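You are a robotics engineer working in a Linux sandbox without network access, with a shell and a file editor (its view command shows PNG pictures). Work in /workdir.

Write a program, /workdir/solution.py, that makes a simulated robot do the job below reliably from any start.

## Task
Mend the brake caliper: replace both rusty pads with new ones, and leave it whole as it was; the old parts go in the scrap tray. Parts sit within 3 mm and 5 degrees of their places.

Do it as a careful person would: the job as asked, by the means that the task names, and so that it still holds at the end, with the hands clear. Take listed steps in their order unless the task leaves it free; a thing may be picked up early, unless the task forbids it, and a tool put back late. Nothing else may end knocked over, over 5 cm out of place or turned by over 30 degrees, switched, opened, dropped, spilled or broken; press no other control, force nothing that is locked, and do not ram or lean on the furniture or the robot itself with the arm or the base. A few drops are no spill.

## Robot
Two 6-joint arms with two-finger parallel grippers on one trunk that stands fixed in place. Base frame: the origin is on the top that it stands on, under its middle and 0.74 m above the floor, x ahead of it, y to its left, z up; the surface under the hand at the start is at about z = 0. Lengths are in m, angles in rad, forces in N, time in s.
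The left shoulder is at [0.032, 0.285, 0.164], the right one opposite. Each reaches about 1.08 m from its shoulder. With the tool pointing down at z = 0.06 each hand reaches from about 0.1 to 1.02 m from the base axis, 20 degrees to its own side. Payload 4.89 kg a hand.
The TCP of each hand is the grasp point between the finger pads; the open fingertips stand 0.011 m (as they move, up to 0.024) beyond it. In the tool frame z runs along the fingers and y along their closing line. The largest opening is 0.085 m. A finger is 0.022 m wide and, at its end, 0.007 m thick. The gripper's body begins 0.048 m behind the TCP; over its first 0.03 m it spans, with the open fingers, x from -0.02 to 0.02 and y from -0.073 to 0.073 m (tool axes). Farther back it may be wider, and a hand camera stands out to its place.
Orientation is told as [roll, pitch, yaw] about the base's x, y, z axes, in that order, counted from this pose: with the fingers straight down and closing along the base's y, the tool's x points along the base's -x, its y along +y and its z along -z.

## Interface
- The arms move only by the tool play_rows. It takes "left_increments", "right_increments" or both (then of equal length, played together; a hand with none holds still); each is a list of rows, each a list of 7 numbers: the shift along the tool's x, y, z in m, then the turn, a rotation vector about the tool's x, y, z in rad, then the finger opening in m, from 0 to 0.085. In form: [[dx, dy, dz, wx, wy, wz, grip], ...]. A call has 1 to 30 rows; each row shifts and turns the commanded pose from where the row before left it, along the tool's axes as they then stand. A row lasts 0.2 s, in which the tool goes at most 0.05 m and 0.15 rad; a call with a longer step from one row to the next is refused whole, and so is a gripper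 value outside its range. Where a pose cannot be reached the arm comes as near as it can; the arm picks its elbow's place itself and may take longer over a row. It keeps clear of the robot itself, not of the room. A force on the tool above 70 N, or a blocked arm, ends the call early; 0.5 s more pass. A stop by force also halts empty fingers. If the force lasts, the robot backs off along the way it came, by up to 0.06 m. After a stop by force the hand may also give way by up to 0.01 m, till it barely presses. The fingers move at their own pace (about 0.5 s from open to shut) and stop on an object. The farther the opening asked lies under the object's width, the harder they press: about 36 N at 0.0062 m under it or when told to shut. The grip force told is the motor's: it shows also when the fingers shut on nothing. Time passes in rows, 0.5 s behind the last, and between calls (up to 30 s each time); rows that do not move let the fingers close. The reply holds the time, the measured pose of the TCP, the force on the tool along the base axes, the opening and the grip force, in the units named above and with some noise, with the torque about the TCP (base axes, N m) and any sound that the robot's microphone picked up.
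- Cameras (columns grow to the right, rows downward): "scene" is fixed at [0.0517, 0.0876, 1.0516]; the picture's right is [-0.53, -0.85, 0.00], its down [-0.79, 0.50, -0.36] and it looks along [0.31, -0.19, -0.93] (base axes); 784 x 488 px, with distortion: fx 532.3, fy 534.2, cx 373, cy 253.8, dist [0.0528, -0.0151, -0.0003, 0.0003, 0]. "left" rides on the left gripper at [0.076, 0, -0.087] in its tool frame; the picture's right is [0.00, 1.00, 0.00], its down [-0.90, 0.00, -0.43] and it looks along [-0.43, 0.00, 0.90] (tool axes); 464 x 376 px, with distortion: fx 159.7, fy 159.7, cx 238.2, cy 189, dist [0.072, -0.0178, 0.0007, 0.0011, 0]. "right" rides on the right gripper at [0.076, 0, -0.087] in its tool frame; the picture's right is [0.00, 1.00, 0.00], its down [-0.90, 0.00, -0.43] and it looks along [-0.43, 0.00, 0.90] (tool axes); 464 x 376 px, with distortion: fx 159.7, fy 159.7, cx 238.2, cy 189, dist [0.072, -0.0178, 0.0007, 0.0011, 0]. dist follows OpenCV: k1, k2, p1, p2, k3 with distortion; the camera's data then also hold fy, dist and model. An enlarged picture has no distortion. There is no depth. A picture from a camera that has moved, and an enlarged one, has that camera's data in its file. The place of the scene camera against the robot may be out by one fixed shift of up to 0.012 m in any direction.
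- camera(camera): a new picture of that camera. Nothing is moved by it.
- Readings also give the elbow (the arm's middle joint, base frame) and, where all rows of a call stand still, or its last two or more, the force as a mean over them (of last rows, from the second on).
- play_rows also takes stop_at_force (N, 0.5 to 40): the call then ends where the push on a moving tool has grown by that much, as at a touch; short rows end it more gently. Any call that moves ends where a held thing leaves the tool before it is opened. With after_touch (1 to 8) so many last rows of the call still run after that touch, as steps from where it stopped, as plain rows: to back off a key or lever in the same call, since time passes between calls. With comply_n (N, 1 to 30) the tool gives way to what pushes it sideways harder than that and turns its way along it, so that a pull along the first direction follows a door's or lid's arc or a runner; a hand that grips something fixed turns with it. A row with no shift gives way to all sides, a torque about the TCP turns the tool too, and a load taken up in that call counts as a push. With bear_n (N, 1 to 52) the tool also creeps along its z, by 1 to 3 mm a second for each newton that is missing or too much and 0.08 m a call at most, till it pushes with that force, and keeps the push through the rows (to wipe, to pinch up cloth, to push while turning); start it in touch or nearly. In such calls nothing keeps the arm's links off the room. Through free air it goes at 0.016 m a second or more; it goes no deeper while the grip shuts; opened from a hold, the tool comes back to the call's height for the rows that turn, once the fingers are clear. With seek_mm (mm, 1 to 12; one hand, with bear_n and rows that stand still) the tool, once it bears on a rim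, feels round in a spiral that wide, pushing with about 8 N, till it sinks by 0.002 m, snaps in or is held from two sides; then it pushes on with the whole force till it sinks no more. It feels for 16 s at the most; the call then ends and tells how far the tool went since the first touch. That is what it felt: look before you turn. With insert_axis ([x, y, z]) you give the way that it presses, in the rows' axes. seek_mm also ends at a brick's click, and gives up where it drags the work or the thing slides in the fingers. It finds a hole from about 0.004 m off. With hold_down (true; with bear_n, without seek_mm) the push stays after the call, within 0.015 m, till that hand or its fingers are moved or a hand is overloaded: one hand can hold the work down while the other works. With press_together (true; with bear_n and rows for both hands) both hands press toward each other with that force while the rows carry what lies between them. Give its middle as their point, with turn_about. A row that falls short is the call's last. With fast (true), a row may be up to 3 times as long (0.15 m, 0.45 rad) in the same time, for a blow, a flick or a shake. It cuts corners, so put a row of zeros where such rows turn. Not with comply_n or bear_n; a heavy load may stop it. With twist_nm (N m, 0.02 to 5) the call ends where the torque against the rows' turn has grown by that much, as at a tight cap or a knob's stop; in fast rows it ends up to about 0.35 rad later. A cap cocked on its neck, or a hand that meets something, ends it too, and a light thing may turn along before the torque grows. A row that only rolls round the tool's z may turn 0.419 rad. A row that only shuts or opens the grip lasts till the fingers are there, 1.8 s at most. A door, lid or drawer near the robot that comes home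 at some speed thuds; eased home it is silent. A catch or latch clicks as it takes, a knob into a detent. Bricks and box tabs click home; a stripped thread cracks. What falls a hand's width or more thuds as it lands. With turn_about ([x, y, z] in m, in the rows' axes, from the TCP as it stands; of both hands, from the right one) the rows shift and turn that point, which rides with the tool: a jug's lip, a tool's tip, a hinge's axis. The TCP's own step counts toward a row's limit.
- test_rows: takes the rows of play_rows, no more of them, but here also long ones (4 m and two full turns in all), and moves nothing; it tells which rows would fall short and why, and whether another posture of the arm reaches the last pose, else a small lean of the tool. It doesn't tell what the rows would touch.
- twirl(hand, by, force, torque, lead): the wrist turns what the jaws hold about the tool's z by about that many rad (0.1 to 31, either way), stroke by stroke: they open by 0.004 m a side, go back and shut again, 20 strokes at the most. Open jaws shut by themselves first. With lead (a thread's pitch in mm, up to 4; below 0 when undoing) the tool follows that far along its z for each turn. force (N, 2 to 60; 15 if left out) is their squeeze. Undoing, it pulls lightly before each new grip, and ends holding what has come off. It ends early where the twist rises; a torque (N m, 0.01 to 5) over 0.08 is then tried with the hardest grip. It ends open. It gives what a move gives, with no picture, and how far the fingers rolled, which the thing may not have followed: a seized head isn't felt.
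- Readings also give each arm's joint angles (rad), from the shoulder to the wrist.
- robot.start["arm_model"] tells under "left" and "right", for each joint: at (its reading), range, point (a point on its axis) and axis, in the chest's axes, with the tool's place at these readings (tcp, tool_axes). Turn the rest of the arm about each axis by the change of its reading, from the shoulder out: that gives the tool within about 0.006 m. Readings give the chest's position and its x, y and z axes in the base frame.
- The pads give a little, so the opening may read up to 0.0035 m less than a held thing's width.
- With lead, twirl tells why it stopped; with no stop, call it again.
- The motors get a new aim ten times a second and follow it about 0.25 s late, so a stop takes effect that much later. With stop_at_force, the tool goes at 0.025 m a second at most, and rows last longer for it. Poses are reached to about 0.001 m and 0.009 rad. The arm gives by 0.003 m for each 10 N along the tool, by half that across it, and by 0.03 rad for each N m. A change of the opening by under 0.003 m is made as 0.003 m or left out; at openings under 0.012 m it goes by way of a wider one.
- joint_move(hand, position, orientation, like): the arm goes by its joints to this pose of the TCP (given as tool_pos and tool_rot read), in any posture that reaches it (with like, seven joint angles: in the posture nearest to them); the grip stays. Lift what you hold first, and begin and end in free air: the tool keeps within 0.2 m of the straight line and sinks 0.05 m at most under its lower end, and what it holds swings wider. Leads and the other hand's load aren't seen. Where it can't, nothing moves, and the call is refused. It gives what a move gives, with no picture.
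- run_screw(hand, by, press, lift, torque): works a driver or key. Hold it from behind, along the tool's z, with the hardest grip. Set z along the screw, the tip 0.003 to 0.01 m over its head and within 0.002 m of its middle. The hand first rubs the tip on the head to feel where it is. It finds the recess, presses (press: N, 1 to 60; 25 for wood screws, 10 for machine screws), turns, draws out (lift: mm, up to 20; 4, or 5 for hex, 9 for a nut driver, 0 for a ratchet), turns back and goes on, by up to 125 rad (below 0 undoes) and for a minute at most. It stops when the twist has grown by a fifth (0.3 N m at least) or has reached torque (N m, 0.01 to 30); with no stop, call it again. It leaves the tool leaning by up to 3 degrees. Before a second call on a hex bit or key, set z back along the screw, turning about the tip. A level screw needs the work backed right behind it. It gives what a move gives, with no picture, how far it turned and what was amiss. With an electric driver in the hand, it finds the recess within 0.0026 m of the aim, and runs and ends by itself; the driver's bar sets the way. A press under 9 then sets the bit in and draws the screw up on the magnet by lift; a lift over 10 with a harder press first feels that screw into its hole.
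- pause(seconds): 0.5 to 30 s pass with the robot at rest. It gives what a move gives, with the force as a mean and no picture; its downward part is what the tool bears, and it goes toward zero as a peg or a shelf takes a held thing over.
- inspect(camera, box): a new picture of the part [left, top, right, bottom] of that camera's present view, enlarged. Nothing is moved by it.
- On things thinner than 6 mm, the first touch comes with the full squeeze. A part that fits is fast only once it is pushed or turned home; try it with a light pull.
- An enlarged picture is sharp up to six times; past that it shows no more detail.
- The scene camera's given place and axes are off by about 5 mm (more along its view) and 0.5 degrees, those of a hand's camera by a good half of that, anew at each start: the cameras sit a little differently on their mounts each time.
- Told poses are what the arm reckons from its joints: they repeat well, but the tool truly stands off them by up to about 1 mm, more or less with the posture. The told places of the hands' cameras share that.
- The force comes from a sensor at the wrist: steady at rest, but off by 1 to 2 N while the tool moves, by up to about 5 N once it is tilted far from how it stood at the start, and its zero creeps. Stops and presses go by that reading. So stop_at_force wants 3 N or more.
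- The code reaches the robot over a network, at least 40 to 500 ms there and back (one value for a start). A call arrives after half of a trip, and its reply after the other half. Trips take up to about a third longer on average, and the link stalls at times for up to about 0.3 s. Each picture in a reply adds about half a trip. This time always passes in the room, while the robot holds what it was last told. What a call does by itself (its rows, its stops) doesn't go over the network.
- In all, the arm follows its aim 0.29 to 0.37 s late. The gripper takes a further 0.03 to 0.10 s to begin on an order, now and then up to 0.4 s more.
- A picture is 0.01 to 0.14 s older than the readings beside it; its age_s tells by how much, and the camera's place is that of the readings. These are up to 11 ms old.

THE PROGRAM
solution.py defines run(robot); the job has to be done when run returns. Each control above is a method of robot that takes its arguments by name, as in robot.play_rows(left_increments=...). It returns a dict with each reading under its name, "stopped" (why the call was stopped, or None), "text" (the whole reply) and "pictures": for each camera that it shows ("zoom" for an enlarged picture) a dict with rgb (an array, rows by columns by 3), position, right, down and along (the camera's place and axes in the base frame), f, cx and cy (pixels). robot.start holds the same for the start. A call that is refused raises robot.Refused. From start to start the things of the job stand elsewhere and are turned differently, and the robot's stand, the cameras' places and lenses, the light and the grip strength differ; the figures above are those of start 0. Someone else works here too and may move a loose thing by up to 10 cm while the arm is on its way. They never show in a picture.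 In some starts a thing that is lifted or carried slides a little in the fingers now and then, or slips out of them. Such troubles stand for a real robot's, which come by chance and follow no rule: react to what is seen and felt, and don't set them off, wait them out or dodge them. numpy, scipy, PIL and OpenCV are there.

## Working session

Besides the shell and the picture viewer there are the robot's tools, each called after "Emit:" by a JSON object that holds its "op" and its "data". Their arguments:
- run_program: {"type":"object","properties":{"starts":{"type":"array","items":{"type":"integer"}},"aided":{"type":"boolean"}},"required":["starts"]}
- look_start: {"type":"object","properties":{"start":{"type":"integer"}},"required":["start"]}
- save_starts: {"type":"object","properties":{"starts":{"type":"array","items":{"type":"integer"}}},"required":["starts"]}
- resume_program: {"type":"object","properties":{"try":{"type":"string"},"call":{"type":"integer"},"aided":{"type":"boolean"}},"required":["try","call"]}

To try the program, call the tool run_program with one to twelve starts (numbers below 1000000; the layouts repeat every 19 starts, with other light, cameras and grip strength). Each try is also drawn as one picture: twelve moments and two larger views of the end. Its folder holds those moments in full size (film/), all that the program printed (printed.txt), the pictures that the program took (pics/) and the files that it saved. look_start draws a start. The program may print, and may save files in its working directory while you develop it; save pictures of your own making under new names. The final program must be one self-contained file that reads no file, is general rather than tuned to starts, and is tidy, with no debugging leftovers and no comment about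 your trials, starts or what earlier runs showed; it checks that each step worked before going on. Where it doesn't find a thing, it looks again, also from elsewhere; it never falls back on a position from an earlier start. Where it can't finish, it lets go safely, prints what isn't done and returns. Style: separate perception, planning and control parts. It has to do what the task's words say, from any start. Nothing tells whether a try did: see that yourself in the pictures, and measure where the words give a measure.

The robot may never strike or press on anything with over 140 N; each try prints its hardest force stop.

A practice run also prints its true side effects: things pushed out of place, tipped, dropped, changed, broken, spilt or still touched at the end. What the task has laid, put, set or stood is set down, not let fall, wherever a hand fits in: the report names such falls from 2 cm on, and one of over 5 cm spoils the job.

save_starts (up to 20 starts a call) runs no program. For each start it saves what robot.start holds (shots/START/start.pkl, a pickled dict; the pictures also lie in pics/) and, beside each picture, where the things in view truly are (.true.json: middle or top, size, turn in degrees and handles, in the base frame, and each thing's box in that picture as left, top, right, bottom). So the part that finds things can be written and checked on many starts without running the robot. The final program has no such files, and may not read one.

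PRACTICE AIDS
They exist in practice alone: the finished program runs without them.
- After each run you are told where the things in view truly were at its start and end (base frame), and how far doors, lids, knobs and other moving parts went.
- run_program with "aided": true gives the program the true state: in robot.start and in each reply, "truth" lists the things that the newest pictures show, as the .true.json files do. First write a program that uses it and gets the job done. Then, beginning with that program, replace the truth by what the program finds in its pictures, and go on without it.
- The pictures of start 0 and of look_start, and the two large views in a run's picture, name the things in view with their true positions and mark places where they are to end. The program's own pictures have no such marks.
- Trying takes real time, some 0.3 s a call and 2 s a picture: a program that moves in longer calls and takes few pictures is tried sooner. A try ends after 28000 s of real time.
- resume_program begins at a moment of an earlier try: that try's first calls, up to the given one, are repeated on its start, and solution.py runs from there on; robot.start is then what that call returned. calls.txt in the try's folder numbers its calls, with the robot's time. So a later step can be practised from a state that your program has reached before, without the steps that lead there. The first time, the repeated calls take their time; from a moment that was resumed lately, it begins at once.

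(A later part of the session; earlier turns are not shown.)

```bash
cd /workdir && for s in 7 101 107; do echo == $s; grep -E "pull|push|slip|twist|prel|rock|fit pin|0>1|STOP|Error" runs/018_start$s/log.txt | sed 's/^ *[0-9]*\/[0-9]*s //' | cut -c1-150; done
```

```text
== 7
fit pin v2 0.65/0.53 [-51.8 -26.1 118.5] [0 -2.6 0.5] err [-1.2 0.5 1.5] y-90 t90
right jaws 0>12.1 25N [-56.6 -25.9 138.7] [0 -0.1 180.6] F [0.7 0 0]
pull -56.6:4 -56.7:7 -57.1:12 -58.5:12 -59.8:12 -61.3:12 -62.6:13 -64.8:12 w12.1
push -64.9:6 -64.8:-0 -64.7:-3 -64.6:-6 -64.4:-12 -64.0:-14 -62.6:-15 -61.6:-15 -59.6:-16 -58.1:-16 w12.1
right jaws 0>12.1 25N [-64.3 -25.9 138.6] [0 0 180.6] F [0.2 -0.1 0]
slip -64.3:-6 -64.2:-10 -63.4:-14 -62.4:-14 -60.8:-15 -59.6:-15 -58.8:-16 -57.0:-16 -55.6:-15 w12.1
right jaws 0>12.1 24N [-63.7 -26.3 139.1] [0 -0.3 180.1] F [-0.1 0.4 2.1]
twist 1 w12.1 [-63.8 -26.2 139.1] [0 -0.4 179.3] F [0.1 1 -0.3] [0.3 -0.4 1.3]
twist 2 w12.1 [-63.9 -26.1 139.1] [0.1 -0.4 178.6] F [0 0.4 0.1] [0.8 -0.2 1.3]
twist 3 w12.1 [-64 -25.9 139.1] [0.1 -0.5 177.3] F [0.1 0.6 -0.5] [0.4 -0.1 1.5]
twist 4 w12.4 [-63.8 -25.9 139.1] [0.2 0 176.6] F [0.5 0.5 -0.3] [0.4 -0.2 1.7]
twist 5 w12.4 [-64.2 -25.5 138.8] [0.2 -0.1 175.4] F [0.4 1.3 -0.3] [0.2 0.4 1.9]
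twist 6 w12.4 [-64.1 -25.4 138.8] [0.2 0.1 174.8] F [-3.4 0.9 -0.1] [0.4 0.3 2.1]
slip twisted -64.1:-7 -64.0:-10 -63.3:-15 -61.9:-16 -61.1:-17 -59.4:-16 -57.8:-17 -56.7:-17 -55.1:-17 w12.7
fit pin v2 0.61/0.46 [-51.7 -26 118] [0 -4.1 0.3] err [-1.1 0.4 1.2] y-90 t90
preload -57.1:2 -58.2:2 w0.0
STOP the held thing left the tool; the comman right [272.7 6.2 147] F [0.2 -0.4 0]
== 101
fit pin v2 0.73/0.55 [-50.9 -26 119.3] [0 1.4 0] err [0.4 0.1 -0.8] y-90 t90
right jaws 0>11.9 28N [-55.1 -26 138.3] [-0.3 0.3 180] F [1.1 1.2 0.6]
pull -55.2:7 -55.3:11 -55.5:14 -57.5:14 -58.6:14 -59.7:14 -61.9:14 -63.0:15 w11.9
push -63.0:11 -62.9:8 -62.8:2 -62.8:-2 -62.6:-8 -62.2:-12 -61.0:-14 -59.8:-15 -58.3:-15 -57.1:-15 w11.9
right jaws 0>11.9 29N [-63.4 -26.2 137.7] [0.3 0 180] F [0.5 1.1 -0.4]
slip -63.3:-6 -63.2:-9 -63.1:-12 -61.5:-14 -60.0:-14 -58.2:-13 -56.9:-15 -55.5:-15 -54.1:-15 w11.9
right jaws 0>11.9 29N [-64.3 -26.5 138.3] [0.4 -0.4 180] F [1.4 1 -0.3]
twist 1 w11.9 [-64.3 -26.5 138.3] [0.4 -0.5 179.3] F [1.9 0.7 2.5] [-1.1 2.6 2]
twist 2 w11.9 [-64.3 -26.4 138.3] [0.4 -0.2 178.5] F [2.3 1.4 -0.3] [-1.3 2.7 2.5]
twist 3 w12.5 [-64.3 -26.2 138.3] [0.4 -0.3 177.5] F [0.9 1.2 0.1] [-0.3 1 3.2]
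twist 4 w12.5 [-64.4 -26.1 138.3] [0.5 -0.3 176.6] F [0.8 1.6 0.4] [-1.3 0.7 3.2]
twist 5 w12.9 [-64.2 -26.1 138.1] [0.5 -0.3 175.7] F [-1.6 0.7 0] [-0.1 1.8 3.5]
twist 6 w12.9 [-64.2 -26 138.1] [0.5 -0.2 174.7] F [1.2 0.5 0.1] [-0.2 1.9 3]
slip twisted -64.1:-5 -64.0:-8 -62.9:-13 -61.9:-13 -59.8:-12 -58.7:-13 -56.9:-13 -56.2:-13 -54.5:-14 w12.9
fit pin v2 0.75/0.67 [-57.3 -25.8 119.9] [0 1.8 -0.3] err [1 0.2 -1.5] y-91 t90
right jaws 0>11.9 29N [-61.3 -25.7 138.3] [0.2 0.4 179.9] F [1.3 0.9 0.9]
preload -61.4:8 -61.5:11 w11.9
rock 15 [-62.3 -30.8 138] [15.1 -0.2 179.7] F [10.5 0.5 0.6]
rock 0 [-63.3 -26.3 138.7] [0.3 -0.1 179.9] F [8.2 0.1 1.4]
rock 15 [-64 -31 138] [15 -0.2 180.1] F [11.9 0.6 0.1]
rock 0 [-64.8 -26.4 138.6] [0.3 -0.4 179.7] F [11 0.8 0.4]
rock 15 [-65.5 -31.1 137.9] [15 -0.2 179.8] F [11.4 -0.1 0.2]
rock 0 [-66.6 -26.6 138.7] [0.3 -0.3 179.9] F [11.6 0.5 -0.1]
fit pin v2 0.69/0.59 [-60.9 -26.4 120.4] [0 3.1 0.6] err [1.3 0.3 -2] y-90 t90
== 107
fit pin v2 0.71/0.62 [-51 -26.3 118.8] [0 -0.5 1.4] err [-0.4 0.9 0.2] y-90 t90
right jaws 0>12.0 42N [-55.7 -26.2 138.6] [-0.1 -0.2 179.8] F [-0.3 -0.2 0]
pull -55.7:3 -55.8:10 -56.0:13 -56.9:13 -58.9:14 -60.6:13 -61.9:15 -63.2:14 w12.0
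push -63.2:10 -63.1:3 -63.0:-0 -63.0:-3 -62.8:-10 -62.7:-14 -61.9:-15 -61.1:-17 -59.6:-18 -58.1:-19 w12.0
right jaws 0>12.0 42N [-63.1 -26.9 138.4] [0.4 -0.2 179.9] F [-0.2 0.6 -0.3]
slip -63.1:-4 -62.9:-11 -62.6:-14 -62.2:-16 -60.6:-18 -59.6:-18 -58.3:-20 -57.5:-21 -56.8:-22 w12.0
right jaws 0>12.0 42N [-62.8 -27 138.1] [-0.1 0.2 180.1] F [-0.3 -2.3 -0.4]
twist 1 w12.0 [-62.8 -26.7 138.1] [-0.2 0.2 179.3] F [-1 -3.4 0] [-0.5 -0.1 1.4]
twist 2 w12.0 [-62.7 -26.6 138] [-0.2 0.1 178.3] F [-1.2 -3.6 -0.1] [-0.2 -0.6 1.3]
twist 3 w12.0 [-62.7 -26.4 137.9] [0.1 0 177.1] F [-0.9 -3.2 0.2] [-0.4 -0.5 1.7]
twist 4 w12.0 [-62.7 -26.2 137.9] [-0.1 0 176.4] F [-0.9 -3.2 0.2] [-0.6 -0.1 1.7]
twist 5 w12.0 [-62.7 -26 137.9] [-0.1 0.4 175.1] F [-1 -3.6 0.6] [-0.5 -0.2 1.5]
twist 6 w12.0 [-62.9 -25.7 138] [-0.1 0.4 174.5] F [-0.2 0.2 0.3] [0.7 -0.3 2]
slip twisted -62.8:-4 -62.8:-10 -62.7:-14 -62.6:-17 -62.0:-23 -60.0:-21 -59.8:-25 -58.8:-27 w12.4
fit pin v2 0.71/0.63 [-50.2 -26.2 120.3] [0 4.7 1.2] err [0.4 1.2 -3.3] y-89 t90
    at(0); base = arm.aim; _feel(arm, x, [-1.5] * 2, 'preload')
```

```bash
cd /workdir && ls && wc -l src/*.py && cat build.sh && ls runs | tail -20
```

```text
bak
build.sh
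dev
last.sh
lg.sh
mont.py
pics
runs
shots
show_truth.py
solution.py
src
start0
  204 src/10_geometry.py
  102 src/15_shapes.py
  265 src/20_vision.py
  148 src/25_search.py
  146 src/30_planning.py
  190 src/32_grasps.py
   47 src/34_ways.py
  158 src/40_control.py
   83 src/45_crew.py
  212 src/50_lookout.py
  131 src/55_handler.py
  200 src/60_job.py
 1886 total
#!/bin/sh
# ./build.sh -> final file; ./build.sh dev [more files] -> with instrumentation
cd /workdir
cat src/*.py > solution.py
if [ "$1" = dev ]; then shift; cat dev/debug.py "$@" >> solution.py; fi
python -c "import solution"
015_start7
015_start8
016_start101
016_start102
016_start103
016_start104
016_start105
016_start106
016_start107
016_start7
017_start0
017_start101
017_start104
017_start107
017_start3
017_start4
017_start7
018_start101
018_start107
018_start7
```

```bash
cd /workdir && cat src/00* src/10_geometry.py src/15_shapes.py
```

```text
"""Replace the two pads of a brake caliper.

One hand holds the caliper down while the other draws the retaining pins back till they
clear the pads.  The anti-rattle plate waits on the bench, the rusty pads are laid in the
scrap tray, and the new pads, the plate and the pins go in as the leaflet shows.

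Every step begins and ends with a look, and the next step follows from what was seen.  So a
thing that has slipped or has been moved is found again, and its step is done again.

The parts of the file: geometry, perception, planning, control, and the job itself.
"""
import collections
import contextlib
import functools
import itertools

import cv2
import numpy as np
from scipy.spatial import ConvexHull
from scipy.spatial.transform import Rotation

# ==========================================================================================
# Geometry: poses (4 x 4 matrices, metres, degrees) and the shapes of the things
# ==========================================================================================

MM = 1e-3
X, Y, Z = np.eye(3)


def turn(axis, degrees):
    return Rotation.from_rotvec(np.asarray(axis, float) * np.radians(degrees)).as_matrix()


def pose(position=(0, 0, 0), rotation=None):
    result = np.eye(4)
    result[:3, 3] = position
    if rotation is not None:
        result[:3, :3] = rotation
    return result


def inverse(frame):
    return pose(-frame[:3, :3].T @ frame[:3, 3], frame[:3, :3].T)


def apply(frame, points):
    return np.asarray(points) @ frame[:3, :3].T + frame[:3, 3]


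def shifted(frame, offset):
    """The frame moved along the base's axes."""
    return pose(offset) @ frame


def nudge(step):
    """The pose for a shift and a rotation vector, given as six numbers."""
    return pose(step[:3], Rotation.from_rotvec(step[3:]).as_matrix())


def rotvec(rotation):
    return Rotation.from_matrix(rotation).as_rotvec()


def unit(vector):
    return vector / max(np.linalg.norm(vector), 1e-12)


def angle(a, b):
    """The angle between two directions."""
    return np.degrees(np.arccos(np.clip(unit(a) @ unit(b), -1, 1)))


def heading(vector):
    return np.degrees(np.arctan2(vector[1], vector[0]))


def apart(a, b):
    """The distance and the turn between two poses."""
    return (np.linalg.norm(a[:3, 3] - b[:3, 3]),
            np.degrees(np.linalg.norm(rotvec(a[:3, :3].T @ b[:3, :3]))))


# A convex piece of one colour.  Its outline is made of points, its bulk of planes.
Solid = collections.namedtuple('Solid', 'colour points planes')


def hull(colour, points, bulk=None):
    """The solid round the points (mm)."""
    planes = ConvexHull(np.asarray(points if bulk is None else bulk, float) * MM).equations
    return Solid(colour, np.asarray(points, float) * MM, np.unique(planes.round(7), axis=0))


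def box(colour, xs, ys, zs, fillet=0.0):
    """A block between the given limits (mm), with rounded edges."""
    limits = np.sort(np.array([xs, ys, zs], float))
    corners = np.array(list(itertools.product(*limits)))
    if not fillet:
        return hull(colour, corners)
    outward = np.sign(corners - limits.mean(1))
    ways = np.array([unit(np.array(way, float)) * (1 + 0.03 * (sum(way) > 1))
                     for way in itertools.product((0, 1), repeat=3) if any(way)])
    points = corners[:, None] + fillet * outward[:, None] * (ways - 1)
    return hull(colour, points.reshape(-1, 3), corners)


def turned(colour, axis, centre, profile, sides=16):
    """A round piece along an axis (0, 1 or 2); profile lists (place on the axis, radius)."""
    phi = np.arange(sides) * 2 * np.pi / sides
    ring = np.c_[np.cos(phi), np.sin(phi)] * 1.01
    return hull(colour, np.vstack([np.insert(centre + radius * ring, axis, at, axis=1)
                                   for at, radius in profile]))


class Shape:
    """A rigid set of solids.  paint is the colour by which the cameras know it."""

    def __init__(self, name, paint, solids):
        self.name, self.paint, self.solids = name, paint, solids
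        self.points = np.vstack([solid.points for solid in solids])
        self.planes = np.vstack([solid.planes for solid in solids]).astype(np.float32)
        self.first_plane = np.cumsum([0] + [len(solid.planes) for solid in solids[:-1]])
        self.colours = np.array([solid.colour for solid in solids])
        self.middle = (self.points.min(0) + self.points.max(0)) / 2
        self.radius = np.linalg.norm(self.points - self.middle, axis=1).max()

    def skin(self):
        """Points all over the surface, closer together on small solids."""
        patches = []
        for solid in self.solids:
            size = np.ptp(solid.points, axis=0).max()
            spacing = np.clip(size / 12, 3 * MM, 10 * MM)
            count = int(1.5 * size / spacing) + 1
            shares = np.array([(i, j, count - i - j) for i in range(count + 1)
                               for j in range(count + 1 - i)]) / count
            points = (shares @ solid.points[ConvexHull(solid.points).simplices]).reshape(-1, 3)
            kept = np.unique((points / spacing).round(), axis=0, return_index=True)[1]
            patches += [solid.points, points[kept]]
        return np.vstack(patches)


class Thing:
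    """A shape at a place.  The place of a thing that rests on a support is counted from that."""

    def __init__(self, shape, place, support=None):
        self.shape, self.place, self.support = shape, place, support

    def at(self, place):
        return Thing(self.shape, place)

    @property
    def pose(self):
        return self.place if self.support is None else self.support.pose @ self.place

    @property
    def centre(self):
        return apply(self.pose, self.shape.middle)

    @property
    def foot(self):
        """The height of the lowest point."""
        return apply(self.pose, self.shape.points)[:, 2].min()

    def hits(self, origin, rays, margin=0.0):
        """How far along each ray each solid begins (rays x solids); inf for a miss."""
        planes, first = self.shape.planes, self.shape.first_plane
        offset = planes[:, :3] @ apply(inverse(self.pose), origin) + planes[:, 3] - margin
        slope = planes[:, :3] @ (rays @ self.pose[:3, :3]).T.astype(np.float32)
        slope[slope == 0] = 1e-12
        reach = -offset.astype(np.float32)[:, None] / slope
        enter = np.maximum.reduceat(np.where(slope < 0, reach, -np.inf), first)
        leave = np.minimum.reduceat(np.where(slope > 0, reach, np.inf), first)
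        return np.where((enter < leave) & (enter > 0), enter, np.inf).T

    def distance(self, points):
        """About how far each point is from the thing; below zero inside it."""
        local = apply(inverse(self.pose), points).astype(np.float32)
        beyond = self.shape.planes[:, :3] @ local.T + self.shape.planes[:, 3:]
        return np.maximum.reduceat(beyond, self.shape.first_plane).min(0)


def together(support, riders):
    """One thing made of a support and what rests on it, whose colour is left open."""
    solids = [Solid('any', apply(rider.place, solid.points), solid.planes @ inverse(rider.place))
              for rider in riders for solid in rider.shape.solids]
    shape = support.shape
    return Thing(Shape(shape.name, shape.paint, shape.solids + solids), support.pose)


def grounded(shape, place, height):
    """The place raised or lowered till the shape's lowest point is at that height."""
    return shifted(place, (height - Thing(shape, place).foot) * Z)


def gap(points, obstacles):
    """The least distance from the points to the bench or an obstacle."""
    least = points[:, 2].min()
    for thing in obstacles:
        near = np.linalg.norm(points - thing.centre, axis=1) < thing.shape.radius + max(least, 0)
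        if near.any():
            least = min(least, thing.distance(points[near]).min())
    return least


def caliper_solids():
    """x runs along the pins, away from their heads; the origin is on the bench."""
    solids = [box('wood', (-75, 75), (-100, 100), (0, 14), 1.5),
              turned('brass', 2, (42, -59), [(112, 5.5), (118, 5.5), (129, 2.5)], 8)]
    for side in (-1, 1):
        solids += [box('red', (28 * side, 56 * side), (-72.2, 72.2), (39, 112.6), 5.5),
                   box('red', (-28, 28), (39.3 * side, 72.3 * side), (100, 112), 1.5),
                   box('red', (-15.5, 15.5), (53.5 * side, 59.5 * side), (112, 115)),
                   box('red', (12.8 * side, 28 * side), (-39.3, 39.3), (40, 50)),
                   turned('red', 0, (26 * side, 119), [(-44, 7.7), (-28.3, 7.7)]),
                   turned('red', 0, (26 * side, 119), [(28.3, 9.1), (49, 9.1)])]
        for end in (-1, 1):
            solids += [
                box('red', (12.8 * side, 28 * side), (39.3 * end, 72 * end), (40, 100), 1.5),
                box('steel', (12 * side, 21 * side), (34 * end, 39 * end), (50, 104)),
                box('wood', (30 * side, 52 * side), (46 * end, 66 * end), (14, 40)),
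                turned('red', 0, (21 * end, 76.5), [(56 * side, 16), (62 * side, 15)], 12),
                turned('iron', 0, (56 * end, 98), [(56 * side, 5.5), (62 * side, 5.5)], 6)]
    return solids


def pad_solids(colour, lining):
    """x points to the lining, z to the tab; the origin is amid the back plate's foot."""
    return [box(colour, (-2.5, 2.5), (-38, 38), (0, 61.5), 0.8),
            box(colour, (-2.5, 2.5), (-35, 35), (61, 78), 0.8),
            box(colour, (-2.5, 2.5), (-14, 14), (77.5, 92), 1.0),
            box('lining', (2.5, 2.5 + lining), (-32.6, 32.6), (3, 51.3), 0.8)]


def tray_solids():
    """y runs along its length; the origin is on the bench."""
    solids = [box('black', (-80, 80), (-100, 100), (0, 4))]
    for side in (-1, 1):
        solids += [box('black', (78 * side, 82.5 * side), (-98, 98), (0, 28)),
                   box('black', (-78, 78), (98 * side, 102.5 * side), (0, 28))]
    return solids


CALIPER = Shape('caliper', 'red', caliper_solids())
RUSTY_PAD = Shape('rusty pad', 'rust', pad_solids('rust', 3))
NEW_PAD = Shape('new pad', 'blue', pad_solids('blue', 11))
TRAY = Shape('scrap tray', 'black', tray_solids())
PIN = Shape('pin', 'brass', [
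    turned('brass', 0, (0, 0), [(-7.5, 5.2), (-6.7, 6), (6.7, 6), (7.5, 5.2)]),
    turned('brass', 0, (0, 0), [(7.5, 3), (90.5, 3), (96.5, 1.2)])])
PLATE = Shape('anti-rattle plate', 'steel', [
    box('steel', (-19.5, 19.5), (-52, 52), (0, 2)),
    box('steel', (-10, 10), (-10, 10), (2, 22), 2.5)])
STAND = Shape('pad stand', 'wood', [
    box('wood', (-48, 48), (-52, 52), (0, 7)), box('wood', (-22, 22), (-52, 52), (7, 34)),
    box('wood', (-48, -41), (-52, 52), (7, 34)), box('wood', (41, 48), (-52, 52), (7, 34))])

# Room that is not for the hands: the robot's mast and shoulders, and what stands behind the work.
TRUNK = Shape('trunk', None, [
    turned('any', 2, (0, 0), [(0, 68), (130, 68)], 8),
    turned('any', 2, (0, 0), [(0, 42), (900, 42)], 8),
    box('any', (-40, 108), (250, 500), (0, 230)), box('any', (-40, 108), (-250, -500), (0, 230))])
BACKDROP = Shape('backdrop', None, [hull('paper', [
    (x, y, z) for y in (-500, 500) for x, z in ((100, 0), (175, 275), (400, 275), (400, 0))])])

# Where the parts belong, in the frame of the caliper or of the stand.
PIN_SEATS = [pose(np.array([-51, 26 * side, 119]) * MM) for side in (-1, 1)]
PLATE_SEATS = [pose(112 * MM * Z, turn(Z, yaw)) for yaw in (0, 180)]
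PAD_SEATS = [pose(rotation=turn(Z, yaw)) @ pose(np.array([-24.5, 0, 50]) * MM)
             for yaw in (0, 180)]
STAND_SLOTS = [pose(rotation=turn(Z, yaw)) @ pose(np.array([-37, 0, 7.5]) * MM, turn(Y, 3))
               for yaw in (0, 180)]
SEATS = {PIN: PIN_SEATS, PLATE: PLATE_SEATS, NEW_PAD: PAD_SEATS, RUSTY_PAD: PAD_SEATS}
BOSS = pose(12 * MM * X)   # from a pin's seat to where it tips in its front boss
PIN_DRAWN = 76 * MM      # standing out so far, a pin is still held by its boss
PIN_CLEAR = 73.8 * MM    # so far, its tip has left the pads
PIN_GUIDED = 31 * MM     # so far, its tip is close before the far pad
PIN_THREADED = 12 * MM   # and so far, its tip is in the far boss
TRAY_FLOOR = 4 * MM

# The camera on a hand, in the tool's frame.
CAMERA = pose((0.076, 0, -0.087), turn(Y, -25.45) @ turn(Z, 90))


def fingertip(opening):
    """How far the fingertips stand beyond the TCP."""
    return 0.0238 - 0.0128 * ((opening - 0.01) / 0.075) ** 2


@functools.lru_cache(maxsize=None)
def hand_shape(opening_mm):
    half, tip = opening_mm / 2, fingertip(opening_mm * MM) / MM
    finger = [(half, tip), (half + 9, tip), (half + 13, tip - 40), (half, tip - 40)]
    links = [(half, tip - 38), (half + 28, tip - 44), (68, -66), (70, -92), (8, -85)]
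    solids = [box('any', (-20, 20), (-42, 42), (-100, -48)),
              turned('any', 2, (0, 0), [(-280, 48), (-100, 40)], 10),
              box('any', (-58, 102), (-20, 20), (-128, -80))]
    for side, (profile, depth) in itertools.product((-1, 1), ((finger, 11), (links, 19))):
        solids.append(hull('any', [(x, y * side, z) for x in (-depth, depth)
                                     for y, z in profile]))
    return Shape('hand', None, solids)


def hand(opening, tool=np.eye(4)):
    return Thing(hand_shape(round(opening / MM)), tool)

cat: 'src/00*': No such file or directory
```

```bash
cd /workdir && cat src/30_planning.py src/32_grasps.py src/34_ways.py
```

```text
# ==========================================================================================
# Planning: what is known, what to do next, where to grip, where to put, and which way to go
# ==========================================================================================

DOWN = np.diag([-1.0, 1.0, -1.0])   # the tool's axes at roll, pitch and yaw zero
WIDEST = 0.085
HOVER = 0.045                       # a hand stops this far short of a grasp for its last look
EASY_YAW = 55                       # turned so far inward, a wrist is amid its range
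INBOARD = 0.29                      # farther to the side, a shoulder sweeps over the bench
ABOVE_ALL = 0.15                    # nothing on the bench is higher, wherever it has been moved
MEETING = np.array([0.3, 0, 0.26])  # where one hand takes a part over from the other

# How far from its seat a part may be seen and still be taken to sit in it.
SEAT_PLAY = {PIN: np.array([1.6, 2.5, 2.5]) * MM, PLATE: np.array([2.5, 2.2, 1.4]) * MM,
             NEW_PAD: np.array([2.8, 2.8, 2.2]) * MM, RUSTY_PAD: np.array([5, 5, 5]) * MM}


class Bench:
    """What is known about the things.  The place of a missing one is only where to look first."""

    def __init__(self):
        self.caliper = Thing(CALIPER, pose((0.32, 0, 0)))
        self.stand = Thing(STAND, pose((0.32, -0.25, 0)))
        self.tray = Thing(TRAY, pose((0.32, 0.25, 0)))
        self.plate = Thing(PLATE, PLATE_SEATS[0], self.caliper)
        self.pins = [Thing(PIN, seat, self.caliper) for seat in PIN_SEATS]
        self.rusty_pads = [Thing(RUSTY_PAD, seat, self.caliper) for seat in PAD_SEATS]
        self.new_pads = [Thing(NEW_PAD, slot, self.stand) for slot in STAND_SLOTS]
        self.supports = [self.caliper, self.stand, self.tray]
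        self.parts = [self.plate, *self.pins, *self.rusty_pads, *self.new_pads]
        self.missing = list(self.supports)

    def known(self, *left_out):
        """The things with a known place, but for those named and what they hold."""
        gone = [*left_out, *self.missing]
        return [thing for thing in self.supports + self.parts
                if thing not in gone and thing.support not in gone]

    def held_by(self, support):
        return [part for part in self.parts if part.support is support and part not in self.missing]

    def in_hand(self, thing):
        return thing.support is not None and thing.support not in self.supports

    def far_end(self):
        return max(thing.centre[0] for thing in self.supports + self.parts if not self.in_hand(thing))

    def obstacles(self, *left_out):
        backdrop = Thing(BACKDROP, pose(self.far_end() * X))
        return [*self.known(*left_out), Thing(TRUNK, pose()), backdrop]

    def record(self, thing, place):
        """Note that the thing rests at that place, and on what."""
        thing.place, thing.support = place, None
        if thing in self.missing:
            self.missing.remove(thing)
        for support in self.supports:
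            if thing in self.parts and support not in self.missing and rests_on(thing, support):
                thing.place, thing.support = inverse(support.pose) @ place, support
                return

    def lose(self, thing):
        thing.place, thing.support = thing.pose, None
        if thing not in self.missing:
            self.missing.append(thing)

    def doubt(self):
        """Something is where nothing should be, so all the large things are looked for anew."""
        for support in self.supports:
            self.lose(support)

    def seat_of(self, part):
        """The seat of the caliper in which the part sits properly, or None."""
        for seat in SEATS[part.shape] if part.support is self.caliper else ():
            middle = pose(part.shape.middle)
            off = inverse(seat @ middle) @ part.place @ middle
            if np.all(np.abs(off[:3, 3]) < SEAT_PLAY[part.shape]) and apart(off, pose())[1] < 4:
                return seat
        return None

    def boss_of(self, pin):
        """The seat whose front boss holds the pin, or None."""
        for seat in PIN_SEATS:
            hole = inverse(pin.pose) @ self.caliper.pose @ seat
            mouth = apply(hole, 8 * MM * X)
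            if (np.linalg.norm(mouth[1:]) < 3 * MM and 0 < mouth[0] < 92 * MM
                    and angle(hole[:3, 0], X) < 15):
                return seat
        return None

    def free_seats(self, part):
        """The seats for the part that no other part is in."""
        taken = [self.boss_of(other) if other.shape is PIN else self.seat_of(other)
                 for other in self.parts if other is not part]
        return [seat for seat in SEATS[part.shape] if not any(seat is used for used in taken)]

    def drawn(self, pin):
        """How far the pin stands out from its seat; inf if it is in none."""
        seat = self.boss_of(pin)
        return np.inf if seat is None else -(inverse(self.caliper.pose @ seat) @ pin.pose)[0, 3]

    def is_done(self, part):
        """Whether the part is known to be where it has to end."""
        if part in self.rusty_pads:
            return part.support is self.tray and part.foot < 0.02 and inset(part, self.tray) > 0
        return self.seat_of(part) is not None

    def undone(self):
        return [part for part in self.parts if not self.is_done(part)]


def rests_on(thing, support):
    overhang = 0.03 if thing.foot > 0.06 else 0.0
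    centre = apply(inverse(support.pose), thing.centre)
    return np.all(np.abs(centre[:2]) < support.shape.points[:, :2].max(0) + overhang)


def inset(thing, support):
    """How far, seen from above, the thing keeps within the support's outline."""
    points = apply(inverse(support.pose) @ thing.pose, thing.shape.points)
    return np.min(support.shape.points[:, :2].max(0) - np.abs(points[:, :2]))


def next_step(bench):
    """What to do next, and to which thing; None when the job is done."""
    for thing in bench.supports + bench.parts:
        if thing in bench.missing:
            return 'find', thing
    undone = bench.undone()
    undone.sort(key=lambda part: part.shape is not NEW_PAD or part.support is not bench.caliper)
    undone.sort(key=lambda part: not bench.in_hand(part))
    pads = [part for part in undone if part.shape in (RUSTY_PAD, NEW_PAD)]
    must_open = any(pad.shape is NEW_PAD or pad.support is bench.caliper for pad in pads)
    if must_open or bench.plate in undone:
        for pin in bench.pins:
            if bench.drawn(pin) < PIN_CLEAR:
                return 'draw', pin
    if must_open and bench.plate.support is not None:
        return 'lay aside', bench.plate
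    if pads:
        return ('seat' if pads[0].shape is NEW_PAD else 'scrap'), pads[0]
    if undone:
        return ('seat' if undone[0] is bench.plate else 'push home'), undone[0]
    return None


# The tool's pose in the part's frame, the width held, the opening to come with, and a penalty.
Grasp = collections.namedtuple('Grasp', 'pose width opening cost')
# A pose to bring a part to, the pose in which it comes to rest there, a penalty, and how far
# the tool may lean.
Goal = collections.namedtuple('Goal', 'pose rest cost most_lean')


def pinch(site, closing, width, along, depth, cost=0.0):
    """The grasp whose fingers point along as given and end depth beyond the site (all in mm)."""
    tips = (np.asarray(site) + depth * along) * MM
    return Grasp(pose(tips - along * fingertip(width * MM),
                      np.c_[np.cross(closing, along), closing, along]),
                 width * MM, min((width + 14) * MM, WIDEST), cost)


PIN_GRASP = pinch((-4.5, 0, 0), -Y, 12, -Z, 4.5)
PIN_PRESS = pinch((-18.5, 0, 0), -Y, 0, -Z, 6).pose   # shut fingers against the pin's head


def sites(shape):
    """Where a part can be pinched: a spot, the closing line, the width, depths and a penalty."""
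    if shape is PIN:
        return [((-4.5, 0, 0), Y, 12, (4.5, 2), 0), ((45, 0, 0), Y, 6, (4.5, 1.5), 4),
                ((75, 0, 0), Y, 6, (4.5, 1.5), 4)]
    if shape is PLATE:
        return [((0, 0, 14.5), Y, 20, (10, 5, 0), 0), ((0, 0, 14.5), X, 20, (10, 5), 3)] + [
            ((0, y, 1), closing, width, (12, 3, -7), 3)
            for y in (-42, 42) for closing, width in ((X, 39), (Z, 2))]
    thickness = np.ptp(shape.points[:, 0]) / MM
    return [((0, 0, 78), X, 5, (12, 2), 0), ((thickness / 2 - 2.5, 0, 27), X, thickness, (-12,), 3),
            ((0, 0, 30), Y, 76, (12, 5, 1.5), 3), ((0, 0, 70), Y, 70, (12, 5, 1.5), 6),
            ((0, 26, 39), Z, 78, (12, 5, 1.5), 6), ((0, -26, 39), Z, 78, (12, 5, 1.5), 6)]


def bites(grasp, shape):
    """Whether both fingers bear well on the part, and the hand meets it nowhere else."""
    face = lattice(np.arange(-10.5, 11), np.arange(-30.5, 0)).reshape(-1, 2) * MM
    face[:, 1] += fingertip(grasp.width)
    faces = [np.insert(face, 1, side * (grasp.width / 2 - 0.8 * MM), axis=1) for side in (-1, 1)]
    areas = [np.sum(Thing(shape, inverse(grasp.pose)).distance(face) < 0) for face in faces]
    return min(areas) > 15 and hand(grasp.width, grasp.pose).distance(shape.skin).min() > -0.6 * MM


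@functools.lru_cache(maxsize=None)
def grasps_of(shape):
    """The sound pinches from all round each site, best first."""
    grasps = []
    for site, closing, width, depths, cost in sites(shape):
        for degrees, depth, flip in itertools.product(range(0, 360, 30), depths, (1, -1)):
            along = turn(closing, degrees) @ np.roll(closing, 1)
            grasp = pinch(site, flip * closing, width, along, depth,
                          cost + (depths[0] - depth) / 4 + (degrees % 90 > 0))
            if bites(grasp, shape):
                grasps.append(grasp)
    return sorted(grasps, key=lambda grasp: grasp.cost)


def lean_and_twist(tool, sign):
    """The tool's lean from straight down (a rotation vector), and how far it is twisted from the
    middle of the wrist's range.  sign is 1 for the left arm and -1 for the right."""
    axis, degrees = unit(np.cross(-Z, tool[:3, 2])), angle(-Z, tool[:3, 2])
    upright = turn(Z, EASY_YAW * sign) @ turn(axis, -degrees)
    return np.r_[axis * degrees, heading(upright @ -tool[:3, 0])]


def eased_yaw(tool, sign):
    """The yaw nearest to the tool's that the wrist can take anywhere over the bench."""
    return np.clip(lean_and_twist(tool, sign)[3], -90, 90) - EASY_YAW * sign


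def strain(tool, sign):
    """A penalty for a tool that leans, most of all toward its own shoulder, or is twisted."""
    *lean, twist = lean_and_twist(tool, sign)
    lean = np.linalg.norm(lean)
    cramp = max(0.3 - np.linalg.norm(apply(tool, -0.24 * Z)[:2] - (0.06, 0.42 * sign)), 0)
    return lean * (0.033 + cramp) + (lean / 45) ** 4 + (twist / 90) ** 2


def hand_fits(grasp, place, obstacles):
    """Whether the hand has room to come to the grasp, and to shut, with the part at that place."""
    stages = ((grasp.opening, 0), (grasp.width, 0), (grasp.opening, HOVER / 2),
              (grasp.opening, HOVER))
    return all(gap(apply(place @ grasp.pose @ pose(-back * Z), hand(opening).shape.skin),
                   obstacles) > -0.7 * MM for opening, back in stages)


def takings(part, grasps, obstacles, sign):
    """The grasps with which a hand can take the part where it is, best first."""
    grasps = [grasp._replace(cost=grasp.cost + strain(part.pose @ grasp.pose, sign))
              for grasp in grasps]
    return [grasp for grasp in sorted(grasps, key=lambda grasp: grasp.cost)
            if grasp.cost < 18 and hand_fits(grasp, part.pose, obstacles)]


def release(tool, width):
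    """The opening to let go with.  A part that leans on the lower finger is let down on it."""
    return WIDEST if abs(tool[2, 1]) > 0.55 else min(width + 0.012, WIDEST)


def leavings(grasps, goals, obstacles, sign):
    """The pairs of a grasp and a goal at which a hand can leave the part, best first."""
    pairs = [(grasp.cost + goal.cost + strain(goal.pose @ grasp.pose, sign), grasp, goal)
             for grasp in grasps for goal in goals
             if -goal.pose[2, :3] @ grasp.pose[:3, 2] > np.cos(np.radians(goal.most_lean))]
    for _, grasp, goal in sorted(pairs, key=lambda pair: pair[0]):
        parting = grasp._replace(opening=release(goal.pose @ grasp.pose, grasp.width))
        if hand_fits(parting, goal.pose, obstacles):
            yield grasp, goal


def agree(a, b):
    """Whether two hands can hold a part with these grasps at once."""
    return 55 < angle(a.pose[:3, 2], b.pose[:3, 2]) < 125 and hand(a.opening, a.pose).distance(
        apply(b.pose, hand(b.opening).shape.skin)).min() > 4 * MM


def relays(shape, firsts, lasts):
    """Pairs of one of the first grasps and a grasp for the other hand to take the part over
    with: one of the last grasps, or else one from which a further handing over leads to those."""
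    for first, last in itertools.product(firsts, lasts):
        if agree(first, last):
            yield first, last
    middles = [grasp for grasp in grasps_of(shape) if any(agree(grasp, last) for last in lasts)]
    for first, middle in itertools.product(firsts, middles):
        if agree(first, middle):
            yield first, middle


def meeting_place(shape, left, right):
    """The part's pose at which both grasps hold it with each hand leaning in from its side."""
    a, b = left.pose[:3, 2], right.pose[:3, 2]
    up, across = -unit(a + b), unit(b - a)
    return pose(MEETING, np.array([np.cross(across, up), across, up])) @ pose(-shape.middle)


def way_in(shape):
    """The places, in the frame of a part's seat, that lead up to the seat.  A pad passes the bosses
    on their inner side before it goes down its slot.  The plate goes between the pads one edge
    after the other, since they may lean toward each other."""
    ways = {PLATE: [(0, 50, 0), (2.5, 44, -18), (2.5, 31, -18), (-2.5, 29, -18), (-2.5, 20, -18),
                    (0, 14, 0)],
            NEW_PAD: [(3, 105, 0), (3, 68, 0), (-0.3, 65, 0), (-0.3, 42, 0), (0.5, 12, 0)],
            PIN: [(-97, 0, 0), (-84, 0, 0)]}
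    return [pose((x * MM, 0, z * MM), turn(Y, tilt)) for x, z, tilt in ways[shape]]


def seat_goals(bench, part):
    """The free seats; a pin is only brought up to its seat, and the plate is best not turned."""
    short = way_in(PIN)[0] if part.shape is PIN else pose()
    return [Goal(bench.caliper.pose @ seat @ short, bench.caliper.pose @ seat,
                 2 * index * (part.shape is PLATE), 20)
            for index, seat in enumerate(bench.free_seats(part))]


def layings(shape, spot, cost):
    """The ways to lay a part down with its middle at a spot.  A pad comes to lie flat; held by
    its faces, it is stood on its foot and tipped half the way."""
    turns = [(np.eye(3), np.eye(3))]
    if shape in (RUSTY_PAD, NEW_PAD):
        turns = [(turn(Y, side * lean), turn(Y, side * 90)) for lean in (42, 90) for side in (1, -1)]
    for yaw, (held, lying) in itertools.product(range(0, 360, 90), turns):
        foot = spot @ pose(rotation=turn(Z, yaw)) @ pose(-lying @ shape.middle)
        yield Goal(*(grounded(shape, foot @ pose(rotation=each), spot[2, 3])
                     for each in (held, lying)), cost, 70)


def tray_goals(bench, pad):
    """Ways to lay a pad in the tray, clear of its walls and beside rather than on the other."""
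    goals, others = [], [other for other in bench.held_by(bench.tray) if other is not pad]
    for x, y in itertools.product((-0.031, 0, 0.031), (-0.044, 0.044)):
        spot = bench.tray.pose @ pose((x, y, TRAY_FLOOR))
        room = min([0.1] + [np.linalg.norm(spot[:3, 3] - other.centre) for other in others])
        goals += layings(pad.shape, spot, (0.1 - room) * 100)
    return [goal for goal in goals if inset(pad.at(goal.rest), bench.tray) > 0.011]


def bench_goals(bench, part):
    """Ways to lay a part on a free piece of the bench near the caliper."""
    caliper, obstacles = bench.caliper.pose, bench.obstacles(part)
    spots = lattice(np.arange(0.12, caliper[0, 3] + 0.04, 0.02), np.arange(-INBOARD, 0.2, 0.02))
    spots = np.c_[spots.reshape(-1, 2), np.zeros(spots[..., 0].size)]
    room = np.min([thing.distance(spots + height * Z) for thing in obstacles
                   for height in (0.005, 0.119)], axis=0)
    costs = 10 * np.linalg.norm(spots - caliper[:3, 3], axis=1) + 80 * np.maximum(0.09 - room, 0)
    goals = [goal for index in costs.argsort()[:6]
             for goal in layings(part.shape, pose(spots[index], caliper[:3, :3]), costs[index])]
    return [goal for goal in goals if all(
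        thing.distance(apply(goal.rest, part.shape.skin)).min() > 0.008 for thing in obstacles)]


def between(a, b, share, sign):
    """The tool pose that share of the way from a to b, going the way round that the wrist can."""
    blend = (1 - share) * lean_and_twist(a, sign) + share * lean_and_twist(b, sign)
    return pose((1 - share) * a[:3, 3] + share * b[:3, 3],
                turn(blend[:3], 1) @ turn(Z, blend[3] - EASY_YAW * sign) @ DOWN)


def viewpoint(target, distance, yaw, tilt=0):
    """The tool pose whose camera sees the target from that far, in line with the fingers."""
    rotation = turn(Z, yaw) @ turn(Y, -tilt) @ DOWN
    return pose(target - rotation @ (CAMERA[:3, 3] + distance * Z), rotation)


def inboard(tool):
    """The nearest pose that doesn't swing the arm's shoulder out over the bench."""
    return shifted(tool, (np.clip(tool[1, 3], -INBOARD, INBOARD) - tool[1, 3]) * Y)


def sidestep(tool, sign):
    """A pose beside the tool's, toward the arm's own side, for a second view."""
    side = unit(tool[:3, 1] * (1, 1, 0))
    way = np.sign(side @ ((0.3, 0.25 * sign, 0) - tool[:3, 3])) or 1
    return shifted(tool, 0.07 * way * side)


def stations(hint):
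    """Spots of the bench to look down on, one after the other, for a thing that is missing."""
    first = np.r_[np.clip(hint[:2], (0.2, -0.45), (0.5, 0.45)), 0]
    grid = [np.array([x, y, 0]) for x in (0.22, 0.42) for y in np.arange(-0.44, 0.45, 0.22)]
    return [first] + sorted(grid, key=lambda spot: np.linalg.norm(spot - first))


def route(skin, start, goal, obstacles, other_hand, sign):
    """The corners of the lowest way on which the skin (points in the tool's frame) keeps clear."""
    def sweep(a, b):
        distance, degrees = apart(a, b)
        return (apply(between(a, b, share, sign), skin)
                for share in np.linspace(0, 1, int(distance / 0.02 + degrees / 12) + 2))

    for height in np.arange(min(start[2, 3], goal[2, 3]), 0.6, 0.02):
        rise, fall = (shifted(end, max(height - end[2, 3], 0) * Z) for end in (start, goal))
        if all(gap(points, [*obstacles, other_hand]) > 0.015 for points in sweep(rise, fall)):
            ends = np.vstack([*sweep(start, rise), *sweep(fall, goal)])
            return [rise, fall, goal] if other_hand.distance(ends).min() > 0.005 else None
    return None
```

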